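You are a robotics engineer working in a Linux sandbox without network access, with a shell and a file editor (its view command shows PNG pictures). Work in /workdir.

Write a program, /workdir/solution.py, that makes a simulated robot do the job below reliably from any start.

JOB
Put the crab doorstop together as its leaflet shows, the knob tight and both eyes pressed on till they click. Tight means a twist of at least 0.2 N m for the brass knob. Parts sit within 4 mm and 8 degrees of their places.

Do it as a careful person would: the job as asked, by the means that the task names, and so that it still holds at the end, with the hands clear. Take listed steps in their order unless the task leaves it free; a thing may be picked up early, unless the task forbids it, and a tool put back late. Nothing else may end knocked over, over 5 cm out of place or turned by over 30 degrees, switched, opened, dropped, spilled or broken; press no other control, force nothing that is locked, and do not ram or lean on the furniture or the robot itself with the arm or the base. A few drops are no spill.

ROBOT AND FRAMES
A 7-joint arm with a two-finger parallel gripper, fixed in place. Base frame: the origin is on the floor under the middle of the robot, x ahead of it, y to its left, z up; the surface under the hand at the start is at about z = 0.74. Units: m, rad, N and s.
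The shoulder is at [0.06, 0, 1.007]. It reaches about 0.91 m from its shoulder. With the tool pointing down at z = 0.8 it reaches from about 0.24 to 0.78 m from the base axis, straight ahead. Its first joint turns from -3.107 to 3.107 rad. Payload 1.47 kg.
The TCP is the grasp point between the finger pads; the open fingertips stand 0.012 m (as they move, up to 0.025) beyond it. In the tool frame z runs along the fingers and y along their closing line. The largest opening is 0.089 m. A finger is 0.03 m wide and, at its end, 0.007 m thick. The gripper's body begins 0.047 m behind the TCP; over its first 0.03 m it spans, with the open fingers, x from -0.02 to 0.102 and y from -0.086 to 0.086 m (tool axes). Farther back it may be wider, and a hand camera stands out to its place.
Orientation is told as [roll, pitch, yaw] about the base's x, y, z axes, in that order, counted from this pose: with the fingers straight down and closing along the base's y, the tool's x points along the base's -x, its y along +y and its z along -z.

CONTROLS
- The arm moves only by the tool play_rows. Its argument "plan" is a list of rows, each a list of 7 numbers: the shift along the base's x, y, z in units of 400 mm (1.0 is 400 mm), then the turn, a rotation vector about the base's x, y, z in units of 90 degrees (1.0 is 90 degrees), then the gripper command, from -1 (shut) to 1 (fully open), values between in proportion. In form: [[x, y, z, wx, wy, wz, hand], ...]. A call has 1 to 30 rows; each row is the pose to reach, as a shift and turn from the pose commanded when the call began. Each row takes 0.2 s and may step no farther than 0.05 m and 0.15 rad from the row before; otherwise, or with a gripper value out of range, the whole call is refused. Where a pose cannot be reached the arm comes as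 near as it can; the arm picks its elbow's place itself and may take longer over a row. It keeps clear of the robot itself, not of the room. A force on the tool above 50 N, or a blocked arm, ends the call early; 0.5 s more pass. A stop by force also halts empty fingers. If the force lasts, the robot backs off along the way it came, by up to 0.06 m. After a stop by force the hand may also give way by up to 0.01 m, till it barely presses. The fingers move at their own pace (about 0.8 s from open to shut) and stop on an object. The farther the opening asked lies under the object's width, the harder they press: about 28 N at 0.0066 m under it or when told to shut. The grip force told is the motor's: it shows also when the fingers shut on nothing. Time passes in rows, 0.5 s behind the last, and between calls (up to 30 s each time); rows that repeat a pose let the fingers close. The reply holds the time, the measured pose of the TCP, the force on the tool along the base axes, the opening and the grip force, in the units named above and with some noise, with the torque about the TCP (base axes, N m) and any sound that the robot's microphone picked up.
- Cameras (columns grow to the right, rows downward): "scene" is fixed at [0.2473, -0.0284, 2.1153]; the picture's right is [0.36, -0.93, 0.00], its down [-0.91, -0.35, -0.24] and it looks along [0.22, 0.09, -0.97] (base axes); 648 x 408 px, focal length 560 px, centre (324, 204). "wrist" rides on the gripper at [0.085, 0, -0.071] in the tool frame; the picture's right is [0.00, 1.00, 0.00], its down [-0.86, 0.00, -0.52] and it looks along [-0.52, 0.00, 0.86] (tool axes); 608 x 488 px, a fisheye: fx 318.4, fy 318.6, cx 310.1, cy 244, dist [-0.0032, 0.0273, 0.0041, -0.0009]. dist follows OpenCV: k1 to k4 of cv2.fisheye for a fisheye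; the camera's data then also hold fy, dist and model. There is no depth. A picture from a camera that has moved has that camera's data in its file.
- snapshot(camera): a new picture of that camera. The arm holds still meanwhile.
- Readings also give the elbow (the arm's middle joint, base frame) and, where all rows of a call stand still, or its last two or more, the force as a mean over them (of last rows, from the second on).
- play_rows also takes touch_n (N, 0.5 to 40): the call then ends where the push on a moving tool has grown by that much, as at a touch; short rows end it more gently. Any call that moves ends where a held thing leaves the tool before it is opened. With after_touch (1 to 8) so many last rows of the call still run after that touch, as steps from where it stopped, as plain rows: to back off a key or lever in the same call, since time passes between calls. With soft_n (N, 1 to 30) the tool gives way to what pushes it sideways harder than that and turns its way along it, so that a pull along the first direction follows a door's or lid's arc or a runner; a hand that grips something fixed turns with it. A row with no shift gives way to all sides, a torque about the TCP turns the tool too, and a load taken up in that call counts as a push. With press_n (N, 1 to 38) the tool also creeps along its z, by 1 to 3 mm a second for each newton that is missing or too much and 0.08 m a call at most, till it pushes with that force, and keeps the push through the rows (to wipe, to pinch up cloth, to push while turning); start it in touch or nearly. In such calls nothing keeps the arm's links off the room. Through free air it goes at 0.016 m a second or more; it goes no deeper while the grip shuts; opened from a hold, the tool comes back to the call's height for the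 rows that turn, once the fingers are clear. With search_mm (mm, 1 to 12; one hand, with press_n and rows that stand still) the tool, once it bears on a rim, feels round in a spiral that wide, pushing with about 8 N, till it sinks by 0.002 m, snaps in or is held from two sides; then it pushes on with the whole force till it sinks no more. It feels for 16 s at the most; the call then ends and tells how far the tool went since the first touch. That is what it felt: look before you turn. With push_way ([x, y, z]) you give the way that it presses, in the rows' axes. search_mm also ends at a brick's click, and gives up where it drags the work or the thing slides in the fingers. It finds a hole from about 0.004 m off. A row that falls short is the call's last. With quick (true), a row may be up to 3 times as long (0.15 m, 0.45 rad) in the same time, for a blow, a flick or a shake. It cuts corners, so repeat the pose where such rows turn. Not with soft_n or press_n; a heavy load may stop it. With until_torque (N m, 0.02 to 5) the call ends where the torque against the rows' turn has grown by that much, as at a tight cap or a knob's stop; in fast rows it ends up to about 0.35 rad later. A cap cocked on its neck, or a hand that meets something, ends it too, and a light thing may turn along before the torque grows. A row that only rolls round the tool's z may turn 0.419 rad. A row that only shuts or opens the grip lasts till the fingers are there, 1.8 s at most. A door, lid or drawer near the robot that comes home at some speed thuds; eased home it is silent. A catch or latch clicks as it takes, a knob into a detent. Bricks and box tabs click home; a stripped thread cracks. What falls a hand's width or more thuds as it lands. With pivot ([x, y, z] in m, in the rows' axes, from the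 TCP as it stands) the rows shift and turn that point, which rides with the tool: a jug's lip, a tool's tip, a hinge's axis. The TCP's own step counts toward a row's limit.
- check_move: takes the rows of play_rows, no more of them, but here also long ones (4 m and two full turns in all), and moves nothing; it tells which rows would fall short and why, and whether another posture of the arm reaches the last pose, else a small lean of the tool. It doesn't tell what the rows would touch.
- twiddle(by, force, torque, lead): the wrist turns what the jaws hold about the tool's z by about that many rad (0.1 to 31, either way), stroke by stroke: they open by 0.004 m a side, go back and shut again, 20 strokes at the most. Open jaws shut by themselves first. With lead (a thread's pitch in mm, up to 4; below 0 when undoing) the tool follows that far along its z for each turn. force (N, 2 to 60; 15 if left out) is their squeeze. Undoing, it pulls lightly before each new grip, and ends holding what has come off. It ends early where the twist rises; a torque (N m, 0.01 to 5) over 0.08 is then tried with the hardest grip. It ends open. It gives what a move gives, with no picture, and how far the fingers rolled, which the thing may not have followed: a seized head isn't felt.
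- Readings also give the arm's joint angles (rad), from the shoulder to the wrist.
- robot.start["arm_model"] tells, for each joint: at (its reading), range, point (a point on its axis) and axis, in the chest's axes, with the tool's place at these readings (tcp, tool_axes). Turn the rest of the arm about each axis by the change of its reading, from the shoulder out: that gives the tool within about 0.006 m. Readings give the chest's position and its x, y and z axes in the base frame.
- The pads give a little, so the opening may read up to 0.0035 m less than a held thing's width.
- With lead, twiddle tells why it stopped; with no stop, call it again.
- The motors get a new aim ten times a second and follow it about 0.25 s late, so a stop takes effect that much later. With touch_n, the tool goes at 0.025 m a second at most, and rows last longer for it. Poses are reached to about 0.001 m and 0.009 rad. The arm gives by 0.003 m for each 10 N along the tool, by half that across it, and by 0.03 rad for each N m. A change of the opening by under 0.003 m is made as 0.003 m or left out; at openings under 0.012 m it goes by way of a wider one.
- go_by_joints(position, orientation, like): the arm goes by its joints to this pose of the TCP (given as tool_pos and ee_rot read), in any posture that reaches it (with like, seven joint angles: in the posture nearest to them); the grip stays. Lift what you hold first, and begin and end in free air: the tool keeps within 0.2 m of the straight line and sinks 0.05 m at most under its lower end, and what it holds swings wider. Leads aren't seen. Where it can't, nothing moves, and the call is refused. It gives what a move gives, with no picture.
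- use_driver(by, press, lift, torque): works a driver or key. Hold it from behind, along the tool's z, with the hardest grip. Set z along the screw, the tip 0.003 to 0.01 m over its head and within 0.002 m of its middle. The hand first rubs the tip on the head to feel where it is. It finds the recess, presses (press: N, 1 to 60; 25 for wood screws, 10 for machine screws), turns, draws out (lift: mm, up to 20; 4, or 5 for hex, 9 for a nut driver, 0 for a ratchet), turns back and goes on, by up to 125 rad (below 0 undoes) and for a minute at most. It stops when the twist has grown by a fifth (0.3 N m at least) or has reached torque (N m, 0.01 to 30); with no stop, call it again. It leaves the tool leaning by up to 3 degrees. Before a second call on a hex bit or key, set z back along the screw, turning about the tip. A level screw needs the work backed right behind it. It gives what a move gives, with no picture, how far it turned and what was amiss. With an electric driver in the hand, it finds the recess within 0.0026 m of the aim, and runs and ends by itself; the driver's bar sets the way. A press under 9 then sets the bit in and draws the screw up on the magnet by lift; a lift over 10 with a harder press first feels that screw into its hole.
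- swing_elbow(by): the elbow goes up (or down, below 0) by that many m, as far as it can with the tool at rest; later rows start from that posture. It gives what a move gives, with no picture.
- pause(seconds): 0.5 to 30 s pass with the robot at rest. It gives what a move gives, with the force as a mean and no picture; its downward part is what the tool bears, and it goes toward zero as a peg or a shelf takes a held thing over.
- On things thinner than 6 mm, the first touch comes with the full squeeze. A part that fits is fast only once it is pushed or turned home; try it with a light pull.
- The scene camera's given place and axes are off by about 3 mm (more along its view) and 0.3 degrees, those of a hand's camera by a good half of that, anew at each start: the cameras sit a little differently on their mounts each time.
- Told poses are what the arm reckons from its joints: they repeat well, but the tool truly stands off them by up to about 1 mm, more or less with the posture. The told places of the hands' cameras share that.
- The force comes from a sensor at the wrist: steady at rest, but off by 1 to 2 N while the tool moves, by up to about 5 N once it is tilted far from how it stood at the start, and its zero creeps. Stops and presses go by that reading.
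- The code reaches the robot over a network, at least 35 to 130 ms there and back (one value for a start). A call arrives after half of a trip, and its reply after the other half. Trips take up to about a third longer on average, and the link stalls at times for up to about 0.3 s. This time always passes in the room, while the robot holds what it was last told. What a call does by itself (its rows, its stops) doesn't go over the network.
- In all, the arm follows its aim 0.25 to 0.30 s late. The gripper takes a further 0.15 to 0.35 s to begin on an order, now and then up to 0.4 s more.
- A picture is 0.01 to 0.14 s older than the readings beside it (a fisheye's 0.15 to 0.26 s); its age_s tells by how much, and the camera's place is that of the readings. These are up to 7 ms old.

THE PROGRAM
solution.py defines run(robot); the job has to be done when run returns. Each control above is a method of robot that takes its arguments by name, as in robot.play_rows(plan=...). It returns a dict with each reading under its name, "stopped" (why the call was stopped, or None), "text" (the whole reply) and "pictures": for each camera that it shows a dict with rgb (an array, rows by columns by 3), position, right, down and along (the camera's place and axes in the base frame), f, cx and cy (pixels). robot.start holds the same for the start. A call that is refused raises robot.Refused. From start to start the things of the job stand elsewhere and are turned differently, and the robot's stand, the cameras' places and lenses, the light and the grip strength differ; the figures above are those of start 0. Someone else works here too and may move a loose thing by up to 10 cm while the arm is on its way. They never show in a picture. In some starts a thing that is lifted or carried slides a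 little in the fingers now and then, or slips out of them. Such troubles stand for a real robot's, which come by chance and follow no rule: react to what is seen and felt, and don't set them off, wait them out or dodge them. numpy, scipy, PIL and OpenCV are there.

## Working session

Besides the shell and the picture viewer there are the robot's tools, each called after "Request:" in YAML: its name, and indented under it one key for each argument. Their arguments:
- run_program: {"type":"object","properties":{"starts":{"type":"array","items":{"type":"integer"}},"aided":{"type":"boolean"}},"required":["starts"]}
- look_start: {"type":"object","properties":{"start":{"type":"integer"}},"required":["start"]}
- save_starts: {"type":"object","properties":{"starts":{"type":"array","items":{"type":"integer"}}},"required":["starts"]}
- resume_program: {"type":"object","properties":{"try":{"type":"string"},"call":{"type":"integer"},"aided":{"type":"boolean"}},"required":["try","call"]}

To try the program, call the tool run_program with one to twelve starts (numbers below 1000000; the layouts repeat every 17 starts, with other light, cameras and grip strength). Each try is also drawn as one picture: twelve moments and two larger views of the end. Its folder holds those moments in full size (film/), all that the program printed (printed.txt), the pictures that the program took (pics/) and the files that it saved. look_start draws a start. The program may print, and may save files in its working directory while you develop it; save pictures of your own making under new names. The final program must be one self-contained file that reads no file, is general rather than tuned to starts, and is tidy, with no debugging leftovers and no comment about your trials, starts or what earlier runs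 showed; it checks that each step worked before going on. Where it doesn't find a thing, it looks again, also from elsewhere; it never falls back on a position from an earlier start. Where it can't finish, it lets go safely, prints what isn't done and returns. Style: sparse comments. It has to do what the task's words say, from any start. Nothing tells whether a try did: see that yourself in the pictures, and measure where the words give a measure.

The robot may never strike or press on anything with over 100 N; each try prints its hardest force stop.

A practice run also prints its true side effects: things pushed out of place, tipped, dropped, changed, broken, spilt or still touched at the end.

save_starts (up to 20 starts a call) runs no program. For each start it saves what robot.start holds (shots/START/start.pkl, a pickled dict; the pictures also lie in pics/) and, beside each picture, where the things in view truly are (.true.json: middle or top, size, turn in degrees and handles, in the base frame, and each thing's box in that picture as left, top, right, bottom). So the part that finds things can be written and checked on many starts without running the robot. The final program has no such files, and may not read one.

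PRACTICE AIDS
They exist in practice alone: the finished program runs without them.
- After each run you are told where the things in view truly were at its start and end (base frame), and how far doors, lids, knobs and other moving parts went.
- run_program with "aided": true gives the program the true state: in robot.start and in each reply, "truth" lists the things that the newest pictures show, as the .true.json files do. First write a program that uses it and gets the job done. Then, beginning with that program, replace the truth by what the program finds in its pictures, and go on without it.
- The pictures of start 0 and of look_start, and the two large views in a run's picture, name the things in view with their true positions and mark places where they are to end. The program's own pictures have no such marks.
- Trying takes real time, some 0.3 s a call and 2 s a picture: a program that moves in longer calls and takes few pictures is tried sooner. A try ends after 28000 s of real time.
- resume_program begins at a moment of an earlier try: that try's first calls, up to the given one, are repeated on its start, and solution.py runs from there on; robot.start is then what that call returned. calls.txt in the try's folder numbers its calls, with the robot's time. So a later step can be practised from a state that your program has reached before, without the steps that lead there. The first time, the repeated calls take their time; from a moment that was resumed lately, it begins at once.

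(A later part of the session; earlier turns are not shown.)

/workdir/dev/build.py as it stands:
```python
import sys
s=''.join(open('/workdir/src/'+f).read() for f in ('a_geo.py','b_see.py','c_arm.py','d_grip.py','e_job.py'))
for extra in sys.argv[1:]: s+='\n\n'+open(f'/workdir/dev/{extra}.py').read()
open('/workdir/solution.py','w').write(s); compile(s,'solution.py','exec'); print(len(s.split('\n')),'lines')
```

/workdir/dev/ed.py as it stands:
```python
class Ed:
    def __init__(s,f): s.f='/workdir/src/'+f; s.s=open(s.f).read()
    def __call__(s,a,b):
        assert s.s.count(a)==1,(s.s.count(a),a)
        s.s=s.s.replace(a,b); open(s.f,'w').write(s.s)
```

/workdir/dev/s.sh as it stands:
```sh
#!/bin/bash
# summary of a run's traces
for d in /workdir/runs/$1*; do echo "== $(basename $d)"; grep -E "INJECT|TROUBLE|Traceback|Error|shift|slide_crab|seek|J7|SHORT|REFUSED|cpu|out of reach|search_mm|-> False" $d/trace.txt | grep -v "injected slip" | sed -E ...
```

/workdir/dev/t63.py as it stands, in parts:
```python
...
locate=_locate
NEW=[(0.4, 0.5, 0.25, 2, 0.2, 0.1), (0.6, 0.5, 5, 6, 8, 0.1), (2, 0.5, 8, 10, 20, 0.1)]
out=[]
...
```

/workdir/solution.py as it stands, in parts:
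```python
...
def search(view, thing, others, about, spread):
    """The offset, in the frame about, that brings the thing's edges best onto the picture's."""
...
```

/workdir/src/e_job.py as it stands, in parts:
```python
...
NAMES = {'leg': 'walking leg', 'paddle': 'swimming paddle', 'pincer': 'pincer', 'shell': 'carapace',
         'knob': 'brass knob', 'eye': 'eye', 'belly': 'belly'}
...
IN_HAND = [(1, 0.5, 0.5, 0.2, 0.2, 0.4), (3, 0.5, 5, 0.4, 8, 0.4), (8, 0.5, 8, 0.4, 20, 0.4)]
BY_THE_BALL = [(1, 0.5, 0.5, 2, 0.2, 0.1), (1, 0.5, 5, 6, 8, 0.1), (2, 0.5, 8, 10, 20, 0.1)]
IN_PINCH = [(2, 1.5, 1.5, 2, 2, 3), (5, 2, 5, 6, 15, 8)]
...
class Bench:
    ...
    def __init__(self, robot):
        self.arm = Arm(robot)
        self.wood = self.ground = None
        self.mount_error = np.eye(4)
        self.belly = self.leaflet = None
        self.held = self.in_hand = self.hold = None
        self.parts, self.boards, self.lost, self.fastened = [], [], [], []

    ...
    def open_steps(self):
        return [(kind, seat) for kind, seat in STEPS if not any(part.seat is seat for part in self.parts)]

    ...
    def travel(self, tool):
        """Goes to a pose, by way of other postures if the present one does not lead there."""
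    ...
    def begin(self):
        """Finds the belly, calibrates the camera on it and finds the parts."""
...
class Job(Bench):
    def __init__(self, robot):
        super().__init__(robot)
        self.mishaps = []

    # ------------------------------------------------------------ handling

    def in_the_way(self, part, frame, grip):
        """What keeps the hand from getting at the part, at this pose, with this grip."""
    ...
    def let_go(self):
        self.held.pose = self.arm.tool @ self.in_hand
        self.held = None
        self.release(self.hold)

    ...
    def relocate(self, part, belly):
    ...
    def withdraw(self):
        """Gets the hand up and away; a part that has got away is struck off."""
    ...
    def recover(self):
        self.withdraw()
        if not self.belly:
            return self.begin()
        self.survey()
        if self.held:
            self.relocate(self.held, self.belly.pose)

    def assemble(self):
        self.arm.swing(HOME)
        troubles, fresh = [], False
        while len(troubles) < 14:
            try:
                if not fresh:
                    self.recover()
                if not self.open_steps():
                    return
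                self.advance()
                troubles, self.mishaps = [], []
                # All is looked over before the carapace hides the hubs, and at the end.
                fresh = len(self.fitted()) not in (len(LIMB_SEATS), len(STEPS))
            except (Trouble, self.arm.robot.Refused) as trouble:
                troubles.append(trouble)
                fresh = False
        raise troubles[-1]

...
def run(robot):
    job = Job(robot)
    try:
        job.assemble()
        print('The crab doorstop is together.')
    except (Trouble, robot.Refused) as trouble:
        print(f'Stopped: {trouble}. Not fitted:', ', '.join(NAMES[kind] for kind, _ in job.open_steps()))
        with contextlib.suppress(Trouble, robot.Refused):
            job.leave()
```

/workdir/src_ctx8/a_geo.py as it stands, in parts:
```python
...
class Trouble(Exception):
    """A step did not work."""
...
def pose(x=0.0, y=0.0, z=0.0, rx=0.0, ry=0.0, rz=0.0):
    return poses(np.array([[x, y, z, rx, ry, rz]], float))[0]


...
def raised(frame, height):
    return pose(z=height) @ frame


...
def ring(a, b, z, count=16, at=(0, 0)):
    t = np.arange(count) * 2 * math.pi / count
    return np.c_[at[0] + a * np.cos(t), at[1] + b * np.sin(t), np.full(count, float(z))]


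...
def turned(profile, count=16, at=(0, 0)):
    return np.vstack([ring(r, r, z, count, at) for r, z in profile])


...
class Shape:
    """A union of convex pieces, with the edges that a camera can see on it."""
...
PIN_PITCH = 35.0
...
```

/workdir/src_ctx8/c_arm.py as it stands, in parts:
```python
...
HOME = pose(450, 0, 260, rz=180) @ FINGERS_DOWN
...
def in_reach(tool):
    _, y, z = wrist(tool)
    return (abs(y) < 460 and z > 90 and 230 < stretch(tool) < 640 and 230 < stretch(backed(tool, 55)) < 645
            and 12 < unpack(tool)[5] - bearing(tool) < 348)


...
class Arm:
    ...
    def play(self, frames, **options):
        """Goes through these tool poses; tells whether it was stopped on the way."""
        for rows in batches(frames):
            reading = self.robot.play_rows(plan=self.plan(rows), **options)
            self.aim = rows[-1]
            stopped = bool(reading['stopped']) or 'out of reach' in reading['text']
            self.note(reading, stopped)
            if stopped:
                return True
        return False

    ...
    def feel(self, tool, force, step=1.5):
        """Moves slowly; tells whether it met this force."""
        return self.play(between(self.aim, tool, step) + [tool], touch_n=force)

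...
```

```bash
cd /workdir/dev; cat > e10.py <<'E'
exec(open('ed.py').read())
rep=Ed('e_job.py')
rep("[(1, 0.5, 0.5, 2, 0.2, 0.1), (1, 0.5, 5, 6, 8, 0.1),","[(0.4, 0.5, 0.25, 2, 0.2, 0.1), (0.6, 0.5, 5, 6, 8, 0.1),")
E
python e10.py; cd ..; python dev/build.py; python - <<'E'
import ast,re,collections
s=open('/workdir/solution.py').read(); t=ast.parse(s)
words=collections.Counter(re.findall(r'\w+',s))
for n in ast.walk(t):
    names=[]
    if isinstance(n,(ast.FunctionDef,ast.ClassDef)): names=[n.name]
    elif isinstance(n,ast.Name) and isinstance(n.ctx,ast.Store): names=[n.id]
    elif isinstance(n,ast.Attribute) and isinstance(n.ctx,ast.Store): names=[n.attr]
    elif isinstance(n,(ast.Import,ast.ImportFrom)): names=[a.asname or a.name for a in n.names]
    for x in names:
        if words[x]<2 and x!='run': print('unused',x,n.lineno)
for f in ast.walk(t):
    if isinstance(f,ast.FunctionDef):
        st={n.id for n in ast.walk(f) if isinstance(n,ast.Name) and isinstance(n.ctx,ast.Store)}|{a.arg for a in f.args.args}
        ld={n.id for n in ast.walk(f) if isinstance(n,ast.Name) and isinstance(n.ctx,ast.Load)}
        if st-ld-{'_','self'}: print('local',f.name,st-ld-{'_','self'})
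for i,l in enumerate(s.split('\n'),1):
    if len(l)>120: print(i,len(l),l.strip())
print([l for l in s.split('\n') if re.search(r'\bopen\(|pickle|truth|print\(',l)])
E
```

```text
1824 lines
279 122 return Shape([turned([(10, 0), (10, 4)], 12), head], [(ring(4, 4, 0, 8), -1), (ring(15.6, 15.6, 17, 24), 1)], 120)
796 124 way = np.mean([limb.pose[:3, 0] for limb in group], 0) + 0.3 * np.cross((pins - pins.mean()) @ hubs, (0, 0, 1)) / 35
1552 124 blocked = [(list(self.in_the_way(part, part.pose, grip)), grip) for grip in ways if in_reach(part.pose @ grip.pose)]
['    def footprint(self, frame):', '        built = [t for kind, group in self.footprint(frame) if ORDER.index(kind) <= stage for t in group]', "        print('The crab doorstop is together.')", "        print(f'Stopped: {trouble}. Not fitted:', ', '.join(NAMES[kind] for kind, _ in job.open_steps()))"]
```

```bash
cd /workdir/dev; cat > e10.py <<'E'
exec(open('ed.py').read())
rep=Ed('a_geo.py')
rep("""        return Shape([turned([(10, 0), (10, 4)], 12), head], [(ring(4, 4, 0, 8), -1), (ring(15.6, 15.6, 17, 24), 1)], 120)
""","""        rims = [(ring(4, 4, 0, 8), -1), (ring(15.6, 15.6, 17, 24), 1)]
        return Shape([turned([(10, 0), (10, 4)], 12), head], rims, 120)
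""")
rep=Ed('b_see.py')
rep("""        way = np.mean([limb.pose[:3, 0] for limb in group], 0) + 0.3 * np.cross((pins - pins.mean()) @ hubs, (0, 0, 1)) / 35
""","""        way = np.mean([limb.pose[:3, 0] for limb in group], 0)
        way += 0.3 * np.cross((pins - pins.mean()) @ hubs, (0, 0, 1)) / PIN_PITCH
""")
rep=Ed('e_job.py')
rep("""        blocked = [(list(self.in_the_way(part, part.pose, grip)), grip) for grip in ways if in_reach(part.pose @ grip.pose)]
""","""        blocked = [(list(self.in_the_way(part, part.pose, grip)), grip)
                   for grip in ways if in_reach(part.pose @ grip.pose)]
""")
rep("""        super().__init__(robot)
        self.mishaps = []
""","""        super().__init__(robot)
        self.mishaps = []
        # A picture that cannot be evaluated is a setback like any other.
        self.setbacks = (Trouble, robot.Refused, ValueError, cv2.error)
""")
rep("""            except (Trouble, self.arm.robot.Refused) as trouble:
""","""            except self.setbacks as trouble:
""")
rep("""        self.withdraw()
        if self.held:
            self.relocate(self.held, self.belly.pose)
        self.travel(HOME)
""","""        self.withdraw()
        if self.held:
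            with contextlib.suppress(*self.setbacks):
                self.relocate(self.held, self.belly.pose)
        if self.held:
            self.arm.feel(raised(self.arm.aim, -self.arm.aim[2, 3]), 3, 5)
            self.let_go()
        self.travel(HOME)
""")
rep("""    except (Trouble, robot.Refused) as trouble:
        print(f'Stopped: {trouble}. Not fitted:', ', '.join(NAMES[kind] for kind, _ in job.open_steps()))
        with contextlib.suppress(Trouble, robot.Refused):
""","""    except job.setbacks as trouble:
        left = ', '.join(NAMES[kind] for kind, _ in job.open_steps())
        print(f'Stopped: {trouble}. Not done: {left or "the final check"}.')
        with contextlib.suppress(*job.setbacks):
""")
E
python e10.py; cat > giveup.py <<'E'
# forces the give-up path with a leg in the hand
def _lower(self, seat, aside): raise Trouble('forced')
def _relocate(self, part, belly): raise Trouble('forced relocate')
def _recover(self):
    if self.belly: raise Trouble('forced recover')
    self.withdraw(); self.begin()
Job.lower, Job.relocate, Job.recover = _lower, _relocate, _recover
E
cd ..; python dev/build.py dev giveup
```

```text
1936 lines
```

Request:
run_program:
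  starts: [410]
  aided: true

```text
start 410: the program ran to its end; ended at 71 s after 42 calls; force stops 0; side effects: none; picture: runs/036_start410/film.png
truly, at the start (base frame, m): walking leg middle [0.614, 0.416, 0.775], turned 172.0 degrees; swimming paddle middle [0.611, 0.382, 0.769], turned 172.0 degrees; walking leg middle [0.605, 0.347, 0.775], turned 172.0 degrees; pincer middle [0.591, 0.314, 0.778], turned 172.0 degrees; walking leg middle [0.595, 0.278, 0.775], turned 172.0 degrees; walking leg middle [0.476, -0.032, 0.775], turned -173.0 degrees; pincer middle [0.471, -0.068, 0.778], turned -173.0 degrees; walking leg middle [0.484, -0.102, 0.775], turned -173.0 degrees; walking leg middle [0.488, -0.137, 0.775], turned -173.0 degrees; swimming paddle middle [0.494, -0.171, 0.769], turned -173.0 degrees; carapace middle [0.764, 0.33, 0.752], turned -92.0 degrees; brass knob middle [0.683, -0.228, 0.751], turned -78.0 degrees; crab eye middle [0.825, -0.282, 0.752], turned -118.0 degrees; crab eye middle [0.61, -0.272, 0.752], turned -55.0 degrees; peg board middle [0.474, -0.103, 0.755], turned -83.0 degrees; crab belly middle [0.72, 0.04, 0.775], turned -90.0 degrees
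truly, at the end (base frame, m): walking leg middle [0.614, 0.416, 0.775], turned 172.0 degrees; swimming paddle middle [0.611, 0.382, 0.769], turned 172.0 degrees; walking leg middle [0.605, 0.347, 0.775], turned 172.0 degrees; pincer middle [0.591, 0.314, 0.778], turned 172.0 degrees; walking leg middle [0.595, 0.278, 0.775], turned 172.0 degrees; walking leg middle [0.476, -0.032, 0.775], turned -173.0 degrees; pincer middle [0.471, -0.068, 0.778], turned -173.0 degrees; walking leg middle [0.484, -0.102, 0.775], turned -173.0 degrees; walking leg middle [0.488, -0.137, 0.775], turned -173.0 degrees; swimming paddle middle [0.494, -0.171, 0.769], turned -173.0 degrees; carapace middle [0.764, 0.33, 0.752], turned -92.0 degrees; brass knob middle [0.683, -0.228, 0.751], turned -78.0 degrees; crab eye middle [0.825, -0.282, 0.752], turned -118.0 degrees; crab eye middle [0.61, -0.272, 0.752], turned -55.0 degrees; peg board middle [0.474, -0.103, 0.755], turned -83.0 degrees; crab belly middle [0.72, 0.04, 0.775], turned -90.0 degrees
Stopped: forced recover. Not done: walking leg, walking leg, walking leg, walking leg, walking leg, walking leg, swimming paddle, swimming paddle, pincer, pincer, carapace, brass knob, eye, eye.
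```

```bash
cd /workdir; cp -r src/. src_ctx8/; python dev/build.py dev
```

```text
1927 lines
```

Request:
run_program:
  starts: [412,413,414,415,416,417,418,419,420,421,422,423]

```text
start 412: the program ran to its end; ended at 751 s after 428 calls; force stops 0; side effects: none; picture: runs/037_start412/film.png
truly, at the start (base frame, m): walking leg middle [0.526, 0.24, 0.775], turned 154.0 degrees; swimming paddle middle [0.512, 0.208, 0.769], turned 154.0 degrees; walking leg middle [0.495, 0.177, 0.775], turned 154.0 degrees; pincer middle [0.471, 0.15, 0.778], turned 154.0 degrees; walking leg middle [0.464, 0.114, 0.775], turned 154.0 degrees; walking leg middle [0.488, -0.13, 0.775], turned -168.0 degrees; pincer middle [0.486, -0.166, 0.778], turned -168.0 degrees; walking leg middle [0.503, -0.199, 0.775], turned -168.0 degrees; walking leg middle [0.51, -0.233, 0.775], turned -168.0 degrees; swimming paddle middle [0.519, -0.267, 0.769], turned -168.0 degrees; carapace middle [0.672, 0.26, 0.752], turned -91.0 degrees; brass knob middle [0.652, -0.147, 0.751], turned -53.0 degrees; crab eye middle [0.798, -0.262, 0.752], turned -83.0 degrees; crab eye middle [0.71, -0.325, 0.752], turned -108.0 degrees; peg board middle [0.493, -0.201, 0.755], turned -78.0 degrees; crab belly middle [0.72, 0.04, 0.775], turned -90.0 degrees
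truly, at the end (base frame, m): walking leg middle [0.693, 0.133, 0.769], turned 90.0 degrees; swimming paddle middle [0.765, 0.082, 0.763], turned 33.0 degrees; walking leg middle [0.652, 0.119, 0.769], turned 118.0 degrees; pincer middle [0.611, 0.08, 0.772], turned 154.0 degrees; walking leg middle [0.734, 0.12, 0.769], turned 65.0 degrees; walking leg middle [0.661, -0.068, 0.769], turned -112.0 degrees; pincer middle [0.616, -0.033, 0.772], turned -149.0 degrees; walking leg middle [0.703, -0.078, 0.769], turned -85.0 degrees; walking leg middle [0.743, -0.061, 0.769], turned -59.0 degrees; swimming paddle middle [0.77, -0.021, 0.763], turned -27.0 degrees; carapace middle [0.696, 0.027, 0.782], turned -88.0 degrees; brass knob middle [0.696, 0.027, 0.806], turned -81.0 degrees; crab eye middle [0.653, 0.042, 0.796], turned -74.0 degrees; crab eye middle [0.655, 0.008, 0.796], turned -106.0 degrees; peg board middle [0.486, 0.182, 0.755], turned -116.0 degrees; green pane middle [0.575, 0.49, 0.795], turned 0.0 degrees
The crab doorstop is together.

start 413: the program ran to its end; ended at 854 s after 468 calls; force stops 0; side effects: none; picture: runs/037_start413/film.png
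truly, at the start (base frame, m): walking leg middle [0.522, 0.289, 0.775], turned -151.0 degrees; swimming paddle middle [0.541, 0.259, 0.769], turned -151.0 degrees; walking leg middle [0.556, 0.228, 0.775], turned -151.0 degrees; pincer middle [0.565, 0.193, 0.778], turned -151.0 degrees; walking leg middle [0.59, 0.167, 0.775], turned -151.0 degrees; walking leg middle [0.605, -0.146, 0.775], turned 145.0 degrees; pincer middle [0.577, -0.169, 0.778], turned 145.0 degrees; walking leg middle [0.565, -0.203, 0.775], turned 145.0 degrees; walking leg middle [0.545, -0.232, 0.775], turned 145.0 degrees; swimming paddle middle [0.526, -0.262, 0.769], turned 145.0 degrees; carapace middle [0.741, 0.245, 0.752], turned -95.0 degrees; brass knob middle [0.795, -0.094, 0.751], turned -84.0 degrees; crab eye middle [0.699, -0.168, 0.752], turned -53.0 degrees; crab eye middle [0.713, -0.285, 0.752], turned -114.0 degrees; peg board middle [0.556, -0.197, 0.755], turned -125.0 degrees
truly, at the end (base frame, m): walking leg middle [0.763, 0.131, 0.769], turned 62.0 degrees; swimming paddle middle [0.792, -0.012, 0.763], turned -30.0 degrees; walking leg middle [0.723, 0.146, 0.769], turned 88.0 degrees; pincer middle [0.638, 0.097, 0.772], turned 152.0 degrees; walking leg middle [0.681, 0.134, 0.769], turned 115.0 degrees; walking leg middle [0.681, -0.054, 0.769], turned -115.0 degrees; pincer middle [0.638, -0.016, 0.772], turned -152.0 degrees; walking leg middle [0.722, -0.065, 0.769], turned -88.0 degrees; walking leg middle [0.763, -0.051, 0.769], turned -62.0 degrees; swimming paddle middle [0.792, 0.092, 0.763], turned 30.0 degrees; carapace middle [0.721, 0.041, 0.782], turned -90.0 degrees; brass knob middle [0.72, 0.04, 0.806], turned 160.0 degrees; crab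 eye middle [0.678, 0.024, 0.796], turned -53.0 degrees; crab eye middle [0.678, 0.058, 0.796], turned -113.0 degrees; peg board middle [0.547, 0.223, 0.755], turned -61.0 degrees; green pane middle [0.575, 0.49, 0.795], turned 0.0 degrees
The crab doorstop is together.

start 414: the program ran to its end; ended at 825 s after 472 calls; force stops 0; side effects: none; picture: runs/037_start414/film.png
truly, at the start (base frame, m): walking leg middle [0.602, 0.314, 0.775], turned 159.0 degrees; swimming paddle middle [0.591, 0.281, 0.769], turned 159.0 degrees; walking leg middle [0.577, 0.249, 0.775], turned 159.0 degrees; pincer middle [0.556, 0.22, 0.778], turned 159.0 degrees; walking leg middle [0.552, 0.183, 0.775], turned 159.0 degrees; walking leg middle [0.611, -0.179, 0.775], turned 179.0 degrees; pincer middle [0.6, -0.214, 0.778], turned 179.0 degrees; walking leg middle [0.609, -0.249, 0.775], turned 179.0 degrees; walking leg middle [0.608, -0.284, 0.775], turned 179.0 degrees; swimming paddle middle [0.609, -0.319, 0.769], turned 179.0 degrees; carapace middle [0.742, 0.35, 0.752], turned -92.0 degrees; brass knob middle [0.707, -0.172, 0.751], turned -85.0 degrees; crab eye middle [0.683, -0.124, 0.752], turned -102.0 degrees; crab eye middle [0.71, -0.289, 0.752], turned -72.0 degrees; peg board middle [0.567, 0.253, 0.755], turned -111.0 degrees; green pane middle [0.575, 0.49, 0.795], turned 0.0 degrees
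truly, at the end (base frame, m): walking leg middle [0.763, 0.131, 0.769], turned 62.0 degrees; swimming paddle middle [0.792, -0.011, 0.763], turned -30.0 degrees; walking leg middle [0.722, 0.145, 0.769], turned 88.0 degrees; pincer middle [0.638, 0.097, 0.772], turned 152.0 degrees; walking leg middle [0.681, 0.134, 0.769], turned 115.0 degrees; walking leg middle [0.681, -0.054, 0.769], turned -115.0 degrees; pincer middle [0.638, -0.016, 0.772], turned -152.0 degrees; walking leg middle [0.722, -0.065, 0.769], turned -88.0 degrees; walking leg middle [0.764, -0.051, 0.769], turned -62.0 degrees; swimming paddle middle [0.792, 0.092, 0.763], turned 30.0 degrees; carapace middle [0.72, 0.041, 0.782], turned -90.0 degrees; brass knob middle [0.72, 0.04, 0.806], turned -103.0 degrees; crab eye middle [0.678, 0.024, 0.796], turned -102.0 degrees; crab eye middle [0.678, 0.058, 0.796], turned -72.0 degrees; peg board middle [0.567, 0.253, 0.755], turned -111.0 degrees; green pane middle [0.575, 0.49, 0.795], turned 0.0 degrees
The crab doorstop is together.

start 415: the program ran to its end; ended at 805 s after 448 calls; force stops 0; side effects: none; picture: runs/037_start415/film.png
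truly, at the start (base frame, m): walking leg middle [0.536, 0.26, 0.775], turned 144.0 degrees; swimming paddle middle [0.517, 0.23, 0.769], turned 144.0 degrees; walking leg middle [0.495, 0.203, 0.775], turned 144.0 degrees; pincer middle [0.467, 0.18, 0.778], turned 144.0 degrees; walking leg middle [0.454, 0.146, 0.775], turned 144.0 degrees; walking leg middle [0.575, -0.132, 0.775], turned 154.0 degrees; pincer middle [0.551, -0.159, 0.778], turned 154.0 degrees; walking leg middle [0.545, -0.195, 0.775], turned 154.0 degrees; walking leg middle [0.53, -0.226, 0.775], turned 154.0 degrees; swimming paddle middle [0.516, -0.258, 0.769], turned 154.0 degrees; carapace middle [0.772, 0.285, 0.752], turned -92.0 degrees; brass knob middle [0.782, -0.201, 0.751], turned -53.0 degrees; crab eye middle [0.817, -0.278, 0.752], turned -119.0 degrees; crab eye middle [0.655, -0.228, 0.752], turned -97.0 degrees; peg board middle [0.486, 0.209, 0.755], turned -126.0 degrees; crab belly middle [0.72, 0.04, 0.775], turned -90.0 degrees
truly, at the end (base frame, m): walking leg middle [0.723, 0.145, 0.769], turned 88.0 degrees; swimming paddle middle [0.792, -0.012, 0.763], turned -30.0 degrees; walking leg middle [0.681, 0.134, 0.769], turned 115.0 degrees; pincer middle [0.638, 0.097, 0.772], turned 152.0 degrees; walking leg middle [0.763, 0.131, 0.769], turned 62.0 degrees; walking leg middle [0.681, -0.054, 0.769], turned -115.0 degrees; pincer middle [0.638, -0.017, 0.772], turned -152.0 degrees; walking leg middle [0.722, -0.066, 0.769], turned -88.0 degrees; walking leg middle [0.763, -0.052, 0.769], turned -62.0 degrees; swimming paddle middle [0.792, 0.091, 0.763], turned 30.0 degrees; carapace middle [0.72, 0.04, 0.782], turned -90.0 degrees; brass knob middle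 [0.72, 0.04, 0.806], turned -83.0 degrees; crab eye middle [0.678, 0.057, 0.796], turned -145.0 degrees; crab eye middle [0.678, 0.023, 0.796], turned -97.0 degrees; peg board middle [0.486, 0.209, 0.755], turned -126.0 degrees; green pane middle [0.575, 0.49, 0.795], turned 0.0 degrees
The crab doorstop is together.

start 416: the program ran to its end; ended at 831 s after 484 calls; force stops 0; side effects: none; picture: runs/037_start416/film.png
truly, at the start (base frame, m): walking leg middle [0.594, 0.403, 0.775], turned -176.0 degrees; swimming paddle middle [0.598, 0.368, 0.769], turned -176.0 degrees; walking leg middle [0.598, 0.333, 0.775], turned -176.0 degrees; pincer middle [0.591, 0.298, 0.778], turned -176.0 degrees; walking leg middle [0.603, 0.263, 0.775], turned -176.0 degrees; walking leg middle [0.601, -0.1, 0.775], turned -168.0 degrees; pincer middle [0.599, -0.136, 0.778], turned -168.0 degrees; walking leg middle [0.616, -0.168, 0.775], turned -168.0 degrees; walking leg middle [0.623, -0.203, 0.775], turned -168.0 degrees; swimming paddle middle [0.631, -0.237, 0.769], turned -168.0 degrees; carapace middle [0.754, 0.282, 0.752], turned -99.0 degrees; brass knob middle [0.787, -0.17, 0.751], turned -63.0 degrees; crab eye middle [0.714, -0.215, 0.752], turned -87.0 degrees; crab eye middle [0.716, -0.273, 0.752], turned -103.0 degrees; peg board middle [0.605, -0.171, 0.755], turned -78.0 degrees; crab belly middle [0.72, 0.04, 0.775], turned -90.0 degrees
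truly, at the end (base frame, m): walking leg middle [0.776, 0.121, 0.769], turned 61.0 degrees; swimming paddle middle [0.804, 0.081, 0.763], turned 30.0 degrees; walking leg middle [0.735, 0.136, 0.769], turned 88.0 degrees; pincer middle [0.65, 0.088, 0.772], turned 151.0 degrees; walking leg middle [0.693, 0.124, 0.769], turned 115.0 degrees; walking leg middle [0.692, -0.064, 0.769], turned -115.0 degrees; pincer middle [0.649, -0.026, 0.772], turned -152.0 degrees; walking leg middle [0.733, -0.076, 0.769], turned -89.0 degrees; walking leg middle [0.774, -0.061, 0.769], turned -62.0 degrees; swimming paddle middle [0.803, -0.022, 0.763], turned -30.0 degrees; carapace middle [0.731, 0.03, 0.782], turned -91.0 degrees; brass knob middle [0.731, 0.03, 0.806], turned -92.0 degrees; crab eye middle [0.689, 0.048, 0.796], turned -95.0 degrees; crab eye middle [0.689, 0.014, 0.796], turned -105.0 degrees; peg board middle [0.588, 0.333, 0.755], turned -86.0 degrees; green pane middle [0.575, 0.49, 0.795], turned 0.0 degrees
The crab doorstop is together.

start 417: the program ran to its end; ended at 759 s after 408 calls; force stops 0; side effects: none; picture: runs/037_start417/film.png
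truly, at the start (base frame, m): walking leg middle [0.494, 0.248, 0.775], turned -150.0 degrees; swimming paddle middle [0.512, 0.219, 0.769], turned -150.0 degrees; walking leg middle [0.529, 0.188, 0.775], turned -150.0 degrees; pincer middle [0.538, 0.152, 0.778], turned -150.0 degrees; walking leg middle [0.563, 0.127, 0.775], turned -150.0 degrees; walking leg middle [0.495, -0.067, 0.775], turned -159.0 degrees; pincer middle [0.499, -0.103, 0.778], turned -159.0 degrees; walking leg middle [0.52, -0.132, 0.775], turned -159.0 degrees; walking leg middle [0.533, -0.165, 0.775], turned -159.0 degrees; swimming paddle middle [0.547, -0.197, 0.769], turned -159.0 degrees; carapace middle [0.719, 0.276, 0.752], turned -107.0 degrees; brass knob middle [0.753, -0.135, 0.751], turned -78.0 degrees; crab eye middle [0.793, -0.199, 0.752], turned -66.0 degrees; crab eye middle [0.676, -0.321, 0.752], turned -104.0 degrees; green pane middle [0.575, 0.49, 0.795], turned 0.0 degrees; peg board middle [0.519, 0.182, 0.755], turned -60.0 degrees
truly, at the end (base frame, m): walking leg middle [0.753, 0.128, 0.769], turned 62.0 degrees; swimming paddle middle [0.781, 0.089, 0.763], turned 30.0 degrees; walking leg middle [0.713, 0.143, 0.769], turned 87.0 degrees; pincer middle [0.627, 0.093, 0.772], turned 153.0 degrees; walking leg middle [0.669, 0.131, 0.769], turned 116.0 degrees; walking leg middle [0.671, -0.057, 0.769], turned -115.0 degrees; pincer middle [0.628, -0.02, 0.772], turned -151.0 degrees; walking leg middle [0.713, -0.068, 0.769], turned -87.0 degrees; walking leg middle [0.753, -0.054, 0.769], turned -62.0 degrees; swimming paddle middle [0.782, -0.014, 0.763], turned -29.0 degrees; carapace middle [0.711, 0.038, 0.782], turned -91.0 degrees; brass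 knob middle [0.71, 0.037, 0.806], turned -103.0 degrees; crab eye middle [0.669, 0.056, 0.796], turned -68.0 degrees; crab eye middle [0.668, 0.022, 0.796], turned -104.0 degrees; peg board middle [0.519, 0.182, 0.755], turned -60.0 degrees; green pane middle [0.575, 0.49, 0.795], turned 0.0 degrees
The crab doorstop is together.

start 418: the program ran to its end; ended at 1006 s after 617 calls; force stops 0; side effects: none; picture: runs/037_start418/film.png
truly, at the start (base frame, m): walking leg middle [0.537, 0.272, 0.775], turned 173.0 degrees; swimming paddle middle [0.534, 0.237, 0.769], turned 173.0 degrees; walking leg middle [0.529, 0.202, 0.775], turned 173.0 degrees; pincer middle [0.515, 0.169, 0.778], turned 173.0 degrees; walking leg middle [0.52, 0.133, 0.775], turned 173.0 degrees; walking leg middle [0.585, -0.126, 0.775], turned 177.0 degrees; pincer middle [0.574, -0.161, 0.778], turned 177.0 degrees; walking leg middle [0.582, -0.196, 0.775], turned 177.0 degrees; walking leg middle [0.58, -0.231, 0.775], turned 177.0 degrees; swimming paddle middle [0.58, -0.266, 0.769], turned 177.0 degrees; carapace middle [0.68, 0.289, 0.752], turned -94.0 degrees; brass knob middle [0.696, -0.156, 0.751], turned -77.0 degrees; crab eye middle [0.794, -0.225, 0.752], turned -62.0 degrees; crab eye middle [0.709, -0.263, 0.752], turned -107.0 degrees; peg board middle [0.518, 0.204, 0.755], turned -97.0 degrees; green pane middle [0.575, 0.49, 0.795], turned 0.0 degrees
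truly, at the end (base frame, m): walking leg middle [0.754, 0.13, 0.769], turned 62.0 degrees; swimming paddle middle [0.782, 0.091, 0.763], turned 30.0 degrees; walking leg middle [0.713, 0.145, 0.769], turned 88.0 degrees; pincer middle [0.628, 0.097, 0.772], turned 151.0 degrees; walking leg middle [0.672, 0.134, 0.769], turned 114.0 degrees; walking leg middle [0.67, -0.054, 0.769], turned -115.0 degrees; pincer middle [0.627, -0.016, 0.772], turned -152.0 degrees; walking leg middle [0.711, -0.066, 0.769], turned -88.0 degrees; walking leg middle [0.752, -0.052, 0.769], turned -63.0 degrees; swimming paddle middle [0.782, -0.012, 0.763], turned -30.0 degrees; carapace middle [0.711, 0.04, 0.782], turned -91.0 degrees; brass knob middle [0.71, 0.04, 0.806], turned -100.0 degrees; crab eye middle [0.669, 0.058, 0.796], turned -63.0 degrees; crab eye middle [0.668, 0.024, 0.796], turned -107.0 degrees; peg board middle [0.518, 0.204, 0.755], turned -97.0 degrees; green pane middle [0.575, 0.49, 0.795], turned 0.0 degrees
The crab doorstop is together.

start 419: the program ran to its end; ended at 740 s after 420 calls; force stops 0; side effects: none; picture: runs/037_start419/film.png
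truly, at the start (base frame, m): walking leg middle [0.473, 0.267, 0.775], turned -155.0 degrees; swimming paddle middle [0.489, 0.236, 0.769], turned -155.0 degrees; walking leg middle [0.503, 0.204, 0.775], turned -155.0 degrees; pincer middle [0.509, 0.168, 0.778], turned -155.0 degrees; walking leg middle [0.532, 0.14, 0.775], turned -155.0 degrees; walking leg middle [0.538, -0.066, 0.775], turned 158.0 degrees; pincer middle [0.516, -0.095, 0.778], turned 158.0 degrees; walking leg middle [0.512, -0.131, 0.775], turned 158.0 degrees; walking leg middle [0.498, -0.163, 0.775], turned 158.0 degrees; swimming paddle middle [0.486, -0.196, 0.769], turned 158.0 degrees; carapace middle [0.764, 0.343, 0.752], turned -89.0 degrees; brass knob middle [0.696, -0.085, 0.751], turned -102.0 degrees; crab eye middle [0.655, -0.292, 0.752], turned -85.0 degrees; crab eye middle [0.708, -0.183, 0.752], turned -80.0 degrees; green pane middle [0.575, 0.49, 0.795], turned 0.0 degrees; purple pane middle [0.575, 0.526, 0.795], turned 0.0 degrees
truly, at the end (base frame, m): walking leg middle [0.744, 0.13, 0.769], turned 62.0 degrees; swimming paddle middle [0.773, 0.09, 0.763], turned 30.0 degrees; walking leg middle [0.703, 0.144, 0.769], turned 88.0 degrees; pincer middle [0.619, 0.095, 0.772], turned 152.0 degrees; walking leg middle [0.662, 0.133, 0.769], turned 115.0 degrees; walking leg middle [0.663, -0.056, 0.769], turned -114.0 degrees; pincer middle [0.62, -0.019, 0.772], turned -151.0 degrees; walking leg middle [0.704, -0.067, 0.769], turned -88.0 degrees; walking leg middle [0.746, -0.052, 0.769], turned -61.0 degrees; swimming paddle middle [0.774, -0.013, 0.763], turned -29.0 degrees; carapace middle [0.703, 0.038, 0.782], turned -90.0 degrees; brass knob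 middle [0.701, 0.039, 0.806], turned -128.0 degrees; crab eye middle [0.66, 0.055, 0.796], turned -84.0 degrees; crab eye middle [0.66, 0.021, 0.796], turned -79.0 degrees; peg board middle [0.493, 0.199, 0.755], turned -65.0 degrees; green pane middle [0.575, 0.49, 0.795], turned 0.0 degrees
The crab doorstop is together.

start 420: the program ran to its end; ended at 889 s after 499 calls; force stops 0; side effects: none; picture: runs/037_start420/film.png
truly, at the start (base frame, m): walking leg middle [0.487, 0.319, 0.775], turned 176.0 degrees; swimming paddle middle [0.486, 0.284, 0.769], turned 176.0 degrees; walking leg middle [0.482, 0.249, 0.775], turned 176.0 degrees; pincer middle [0.47, 0.215, 0.778], turned 176.0 degrees; walking leg middle [0.477, 0.179, 0.775], turned 176.0 degrees; walking leg middle [0.618, -0.151, 0.775], turned -175.0 degrees; pincer middle [0.611, -0.187, 0.778], turned -175.0 degrees; walking leg middle [0.623, -0.221, 0.775], turned -175.0 degrees; walking leg middle [0.626, -0.256, 0.775], turned -175.0 degrees; swimming paddle middle [0.631, -0.29, 0.769], turned -175.0 degrees; carapace middle [0.639, 0.28, 0.752], turned -92.0 degrees; brass knob middle [0.725, -0.199, 0.751], turned -86.0 degrees; crab eye middle [0.762, -0.27, 0.752], turned -67.0 degrees; crab eye middle [0.72, -0.308, 0.752], turned -60.0 degrees; peg board middle [0.613, -0.222, 0.755], turned -85.0 degrees; crab belly middle [0.72, 0.04, 0.775], turned -90.0 degrees
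truly, at the end (base frame, m): walking leg middle [0.763, 0.131, 0.769], turned 62.0 degrees; swimming paddle middle [0.792, 0.091, 0.763], turned 30.0 degrees; walking leg middle [0.722, 0.145, 0.769], turned 88.0 degrees; pincer middle [0.638, 0.096, 0.772], turned 152.0 degrees; walking leg middle [0.681, 0.134, 0.769], turned 115.0 degrees; walking leg middle [0.681, -0.054, 0.769], turned -115.0 degrees; pincer middle [0.638, -0.016, 0.772], turned -152.0 degrees; walking leg middle [0.723, -0.066, 0.769], turned -88.0 degrees; walking leg middle [0.763, -0.051, 0.769], turned -62.0 degrees; swimming paddle middle [0.792, -0.012, 0.763], turned -30.0 degrees; carapace middle [0.72, 0.039, 0.782], turned -90.0 degrees; brass knob middle [0.72, 0.04, 0.806], turned -110.0 degrees; crab eye middle [0.678, 0.057, 0.796], turned -68.0 degrees; crab eye middle [0.678, 0.023, 0.796], turned -61.0 degrees; peg board middle [0.471, 0.25, 0.755], turned -94.0 degrees; green pane middle [0.575, 0.49, 0.795], turned 0.0 degrees
The crab doorstop is together.

start 421: the program ran to its end; ended at 824 s after 457 calls; force stops 0; side effects: none; picture: runs/037_start421/film.png
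truly, at the start (base frame, m): walking leg middle [0.514, 0.397, 0.775], turned -159.0 degrees; swimming paddle middle [0.528, 0.365, 0.769], turned -159.0 degrees; walking leg middle [0.539, 0.332, 0.775], turned -159.0 degrees; pincer middle [0.543, 0.296, 0.778], turned -159.0 degrees; walking leg middle [0.564, 0.267, 0.775], turned -159.0 degrees; walking leg middle [0.538, -0.106, 0.775], turned 161.0 degrees; pincer middle [0.517, -0.136, 0.778], turned 161.0 degrees; walking leg middle [0.515, -0.172, 0.775], turned 161.0 degrees; walking leg middle [0.503, -0.205, 0.775], turned 161.0 degrees; swimming paddle middle [0.493, -0.239, 0.769], turned 161.0 degrees; carapace middle [0.723, 0.29, 0.752], turned -95.0 degrees; brass knob middle [0.644, -0.141, 0.751], turned -55.0 degrees; crab eye middle [0.807, -0.242, 0.752], turned -90.0 degrees; crab eye middle [0.793, -0.302, 0.752], turned -127.0 degrees; peg board middle [0.505, -0.169, 0.755], turned -109.0 degrees
truly, at the end (base frame, m): walking leg middle [0.742, 0.119, 0.769], turned 63.0 degrees; swimming paddle middle [0.772, 0.079, 0.763], turned 31.0 degrees; walking leg middle [0.701, 0.132, 0.769], turned 89.0 degrees; pincer middle [0.617, 0.082, 0.772], turned 153.0 degrees; walking leg middle [0.66, 0.12, 0.769], turned 116.0 degrees; walking leg middle [0.663, -0.068, 0.769], turned -114.0 degrees; pincer middle [0.62, -0.031, 0.772], turned -151.0 degrees; walking leg middle [0.705, -0.079, 0.769], turned -87.0 degrees; walking leg middle [0.745, -0.064, 0.769], turned -61.0 degrees; swimming paddle middle [0.773, -0.024, 0.763], turned -30.0 degrees; carapace middle [0.701, 0.026, 0.782], turned -89.0 degrees; brass knob middle [0.701, 0.027, 0.806], turned -17.0 degrees; crab eye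 middle [0.659, 0.008, 0.796], turned -88.0 degrees; crab eye middle [0.658, 0.042, 0.796], turned -127.0 degrees; peg board middle [0.53, 0.328, 0.755], turned -69.0 degrees; green pane middle [0.575, 0.49, 0.795], turned 0.0 degrees
The crab doorstop is together.

start 422: the program ran to its end; ended at 778 s after 444 calls; force stops 0; side effects: none; picture: runs/037_start422/film.png
truly, at the start (base frame, m): walking leg middle [0.559, 0.383, 0.775], turned -154.0 degrees; swimming paddle middle [0.576, 0.352, 0.769], turned -154.0 degrees; walking leg middle [0.59, 0.32, 0.775], turned -154.0 degrees; pincer middle [0.596, 0.284, 0.778], turned -154.0 degrees; walking leg middle [0.62, 0.257, 0.775], turned -154.0 degrees; walking leg middle [0.579, -0.133, 0.775], turned 174.0 degrees; pincer middle [0.565, -0.167, 0.778], turned 174.0 degrees; walking leg middle [0.571, -0.202, 0.775], turned 174.0 degrees; walking leg middle [0.567, -0.237, 0.775], turned 174.0 degrees; swimming paddle middle [0.565, -0.272, 0.769], turned 174.0 degrees; carapace middle [0.753, 0.295, 0.752], turned -88.0 degrees; brass knob middle [0.684, -0.111, 0.751], turned -98.0 degrees; crab eye middle [0.758, -0.216, 0.752], turned -67.0 degrees; crab eye middle [0.808, -0.228, 0.752], turned -124.0 degrees; peg board middle [0.561, -0.201, 0.755], turned -96.0 degrees
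truly, at the end (base frame, m): walking leg middle [0.763, 0.131, 0.769], turned 62.0 degrees; swimming paddle middle [0.792, 0.091, 0.763], turned 30.0 degrees; walking leg middle [0.723, 0.146, 0.769], turned 88.0 degrees; pincer middle [0.638, 0.096, 0.772], turned 153.0 degrees; walking leg middle [0.681, 0.134, 0.769], turned 115.0 degrees; walking leg middle [0.681, -0.054, 0.769], turned -115.0 degrees; pincer middle [0.637, -0.017, 0.772], turned -152.0 degrees; walking leg middle [0.723, -0.066, 0.769], turned -88.0 degrees; walking leg middle [0.763, -0.051, 0.769], turned -62.0 degrees; swimming paddle middle [0.792, -0.012, 0.763], turned -30.0 degrees; carapace middle [0.721, 0.04, 0.782], turned -90.0 degrees; brass knob middle [0.72, 0.04, 0.806], turned -123.0 degrees; crab eye middle [0.679, 0.024, 0.796], turned -80.0 degrees; crab eye middle [0.679, 0.058, 0.796], turned -125.0 degrees; peg board middle [0.58, 0.315, 0.755], turned -64.0 degrees; green pane middle [0.575, 0.49, 0.795], turned 0.0 degrees
The crab doorstop is together.

start 423: the program ran to its end; ended at 785 s after 430 calls; force stops 0; side effects: none; picture: runs/037_start423/film.png
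truly, at the start (base frame, m): walking leg middle [0.609, 0.345, 0.775], turned 178.0 degrees; swimming paddle middle [0.609, 0.31, 0.769], turned 178.0 degrees; walking leg middle [0.606, 0.275, 0.775], turned 178.0 degrees; pincer middle [0.596, 0.24, 0.778], turned 178.0 degrees; walking leg middle [0.604, 0.205, 0.775], turned 178.0 degrees; walking leg middle [0.631, -0.152, 0.775], turned 149.0 degrees; pincer middle [0.605, -0.178, 0.778], turned 149.0 degrees; walking leg middle [0.595, -0.213, 0.775], turned 149.0 degrees; walking leg middle [0.577, -0.243, 0.775], turned 149.0 degrees; swimming paddle middle [0.561, -0.273, 0.769], turned 149.0 degrees; carapace middle [0.745, 0.317, 0.752], turned -87.0 degrees; brass knob middle [0.627, -0.056, 0.751], turned -63.0 degrees; crab eye middle [0.808, -0.231, 0.752], turned -75.0 degrees; crab eye middle [0.768, -0.298, 0.752], turned -60.0 degrees; peg board middle [0.586, -0.207, 0.755], turned -121.0 degrees
truly, at the end (base frame, m): walking leg middle [0.764, 0.131, 0.769], turned 62.0 degrees; swimming paddle middle [0.792, -0.012, 0.763], turned -30.0 degrees; walking leg middle [0.723, 0.145, 0.769], turned 88.0 degrees; pincer middle [0.638, 0.096, 0.772], turned 152.0 degrees; walking leg middle [0.681, 0.134, 0.769], turned 114.0 degrees; walking leg middle [0.681, -0.054, 0.769], turned -115.0 degrees; pincer middle [0.638, -0.017, 0.772], turned -152.0 degrees; walking leg middle [0.723, -0.066, 0.769], turned -88.0 degrees; walking leg middle [0.763, -0.051, 0.769], turned -62.0 degrees; swimming paddle middle [0.793, 0.091, 0.763], turned 30.0 degrees; carapace middle [0.721, 0.04, 0.782], turned -90.0 degrees; brass knob middle [0.72, 0.04, 0.806], turned -26.0 degrees; crab eye middle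 [0.678, 0.057, 0.796], turned -76.0 degrees; crab eye middle [0.678, 0.023, 0.796], turned -56.0 degrees; peg board middle [0.596, 0.275, 0.755], turned -92.0 degrees; green pane middle [0.575, 0.49, 0.795], turned 0.0 degrees
The crab doorstop is together.
```

```bash
cd /workdir; dev/s.sh 037 110 30 | grep -vE "together|cpu|slide_crab|shift (knob|shell)"; for s in 413 421 412; do grep twiddle runs/037_start$s/trace.txt | sed -E 's/.*\} //; s/F \[[^]]*\] //; s/gap [0-9.]+ //' | cut -c1-200; done
```

```text
== 037_start412
[356 717] search [-0, -0, 0] | stopped in row 12: it sank and bears again, or is held from two sides
== 037_start413
[ 42 78] TROUBLE the brass knob is not where it was
[ 65 119] seek knob [809.58 -10. 15. ] v 12 knob[817,-15,0,0,0,93] [0. 0.77 0.92 0]
== 037_start414
[ 47 83] TROUBLE the held thing left the tool
[ 71 120] seek leg [ 621.99 -177.08 15. ] v 13 leg[656,-179,30,-9,0,178] [6.03 0.9 0.92 0]
[ 81 139] TROUBLE the held thing left the tool
[105 174] seek leg [ 624.21 -177.04 15. ] v 20 leg[658,-179,30,-9,-0,178] [5.98 0.87 0.92 0]
[355 739] search [0, 0, 0] | stopped in row 12: it sank and bears again, or is held from two sides
== 037_start415
[327 694] TROUBLE the eye is not where it was
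[350 733] seek eye [ 770.02 -218.49 15. ] v 54 eye[773,-221,0,0,0,26] [0. 1. 1. 0]
== 037_start416
[334 681] TROUBLE the eye is not where it was
[355 715] seek eye [ 780.75 -247.44 15. ] v 55 eye[784,-249,0,0,0,95] [0. 0.9 1. 1. ]
== 037_start417
== 037_start418
[187 294] TROUBLE the held thing left the tool
[211 330] seek paddle [ 593.47 -296.1 15. ] v 33 paddle[628,-277,38,4,116,-97] [96.33 0.91 0.89 0]
[211 330] shift paddle[628,-277,38,4,116,-97] w14,awk25 [609,-330,8,-16,-120,120]
[240 381] shift paddle[609,-330,8,-16,-120,120] w40,awk36 [556,-336,2,22,-2,164]
[347 553] TROUBLE the pincer does not go on
[358 569] shift pincer[669,7,42,0,0,-152] w14,awk0 [598,30,16,-0,-0,-152]
[401 632] TROUBLE the carapace is not where it was
[422 666] seek shell [682.02 360.99 15. ] v 68 shell[689,385,0,-0,-0,-94] [0. 0.9 0.9 0]
== 037_start419
== 037_start420
[131 223] TROUBLE the held thing left the tool
[155 264] seek leg [587.86 198.16 15. ] v 25 leg[612,176,11,-65,-94,68] [103.98 0.86 0.92 0.9 ]
[155 264] shift leg[612,176,11,-65,-94,68] w14,awk27 [545,38,8,-61,-80,82]
[182 310] shift leg[545,38,8,-61,-80,82] w11,awk29 [518,38,1,9,-7,106]
== 037_start421
== 037_start422
[297 630] TROUBLE the eye is not where it was
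[320 668] seek eye [ 778.18 -162.81 15. ] v 51 eye[781,-163,0,0,0,73] [0. 0.9 1. 0]
== 037_start423
[245 404] TROUBLE the carapace is not where it was
[266 438] seek shell [763.36 345.89 15. ] v 43 shell[774,366,0,0,0,-88] [0. 0.82 0.92 0]
z 87.6 Tz 0.01 fingers rolled: 18.151 | strokes: 7
z 85.3 Tz 0.01 fingers rolled: 16.232 | strokes: 6
z 85.5 Tz 0.0 fingers rolled: 3.595 | strokes: 5 | stopped: the twist at the wrist rose to the torque asked for
z 86.0 Tz 0.04 fingers rolled: 18.5 | strokes: 7
z 84.0 Tz 0.03 fingers rolled: 15.882 | strokes: 6
z 83.2 Tz 0.02 fingers rolled: 3.84 | strokes: 4 | stopped: the twist at the wrist rose to the torque asked for
z 86.0 Tz 0.01 fingers rolled: 18.85 | strokes: 7
z 83.3 Tz 0.0 fingers rolled: 15.708 | strokes: 6
z 82.4 Tz 0.01 fingers rolled: 3.124 | strokes: 4 | stopped: the twist at the wrist rose to the torque asked for
```

```bash
cd /workdir; n=$(grep -n "does not go on" runs/037_start418/trace.txt | head -1 | cut -d: -f1); sed -n "$((n-42)),$((n))p" runs/037_start418/trace.txt | sed -E "s/ +/ /g; s/play_rows //; s/, 'soft_n': 1, 'push_way': \[0, 0, -1\]//; s/stopped in row [0-9]+: //" | grep -v "lower\|touch_n': 10" | cut -c1-150
```

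```text
[290 466] shut on 14.1
[291 467] mount pincer [-34.0,-40.0,16.0,-0.0,-0.0,-118.0]
[294 471] v47 track_held pincer[671.1,75.7,44.8,-0.4,0.3,152.0] d [-0.23 0.23 0.64 0.03 0.08 -0.16] shows [0.81 0.98] 36
[294 471] v47 track_crab belly[710.3,40.1,0.1,0.0,0.0,-90.5] d [ 0.41 -0.16 0.05 0. 0.01 -0.07] shows [0.95 0.81] 91
[298 476] {'touch_n': 5} z 50.7 F [ 0.1 -0.4 -0.9] Tz 0.01 gap 0.0141 touch
[299 479] {'press_n': 5} z 40.3 F [-0.6 -0.9 5.4] Tz -0.01 gap 0.0141 
[301 482] confirm pincer[670.4,74.4,15.6,-0.7,-0.1,151.4] [-34.0,-40.0,16.0,-0.0,-0.0,-118.0]
[303 484] v48 confirm pincer[669.4,75.3,14.2,-0.3,-0.0,151.3] d [ 1.21 -0.33 -1.41 0.13 -0.24 -0.13] shows [0.88 0.99] 57
[303 484] pick pincer[623.0,-162.1,22.0,0.0,-0.0,177.9] grip(w14,awk0,[34.0,0.0,24.4,0.0,180.0,0.0])
[306 489] v49 grasp pincer[622.9,-162.4,21.6,0.0,-0.0,177.0] d [ 0.02 0.4 -0.36 -0. -0.01 -0.94] shows [0.9 0.98] 59
[310 495] {'touch_n': 6} z 45.6 F [ 0.5 -0.4 0.5] Tz 0.0 gap 0.0237 
[311 497] shut on 14.1
[312 498] mount pincer [34.0,-40.0,16.0,0.0,0.0,-62.0]
[315 502] v50 track_held pincer[669.1,5.8,45.2,-0.0,0.1,-152.8] d [-1.33 0.12 -0.7 -0.01 0.09 0.02] shows [0.88 0.96] 34
[315 502] v50 track_crab belly[710.5,40.3,0.1,0.0,-0.0,-90.4] d [-0.11 0.21 0.07 0. -0. 0.05] shows [0.96 0.75] 77
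[317 505] {'touch_n': 5} z 48.9 F [-0.3 -0.5 -0.8] Tz 0.02 gap 0.0141 touch
[318 508] {'press_n': 5} z 42.5 F [ 0.6 -0.8 4.5] Tz 0.02 gap 0.0141 
[319 511] {'press_n': 5} z 42.5 F [ 1.1 -0.8 4.9] Tz 0.02 gap 0.0141 
[323 516] v51 track_held pincer[669.2,6.5,42.6,0.4,0.2,-152.8] d [-0.02 -0. 0.03 0.01 0.12 0.07] shows [0.91 0.94] 34
[323 516] v51 track_crab belly[710.4,40.2,-0.1,-0.0,-0.0,-90.4] d [ 0.04 -0.08 -0.07 0. -0. 0.02] shows [0.92 0.79] 77
[327 521] {'touch_n': 5} z 51.7 F [ 0.1 -0.6 0.8] Tz 0.02 gap 0.0141 touch
[331 526] v52 track_held pincer[668.9,6.8,44.3,0.0,-0.1,-152.3] d [-0.95 -0.05 0.28 -0.02 0.17 0.06] shows [0.85 0.97] 34
[331 526] v52 track_crab belly[710.3,40.3,-0.1,0.0,-0.0,-90.4] d [-0.09 -0.11 -0.14 0. -0. 0.01] shows [0.96 0.75] 78
[335 531] {'touch_n': 5} z 51.9 F [ 0.2 -0.5 0.8] Tz 0.01 gap 0.0141 touch
[336 534] {'press_n': 5} z 51.6 F [ 0.1 -1.3 3.8] Tz -0.02 gap 0.0141 
[337 537] {'press_n': 5} z 51.6 F [ 0.1 -1.3 3.7] Tz -0.02 gap 0.0141 
[341 542] v53 track_held pincer[669.7,7.5,42.3,0.1,0.3,-152.4] d [ 0.74 -0.01 -0.29 -0.01 0.1 0.09] shows [0.85 0.95] 34
[341 542] v53 track_crab belly[710.2,40.4,0.2,-0.0,-0.0,-90.4] d [-0.05 -0.1 0.18 0. -0. -0.02] shows [0.96 0.78] 76
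[344 545] {'touch_n': 5} z 51.6 F [-0.1 -0.9 0.6] Tz 0.01 gap 0.0141 touch
[345 548] {'press_n': 5} z 51.3 F [-1.2 -0.5 3.9] Tz 0.03 gap 0.0141 
[346 551] {'press_n': 5} z 46.0 F [-0.1 -1.8 -1.1] Tz -0.01 gap 0.0141 
[347 553] TROUBLE the pincer does not go on
```

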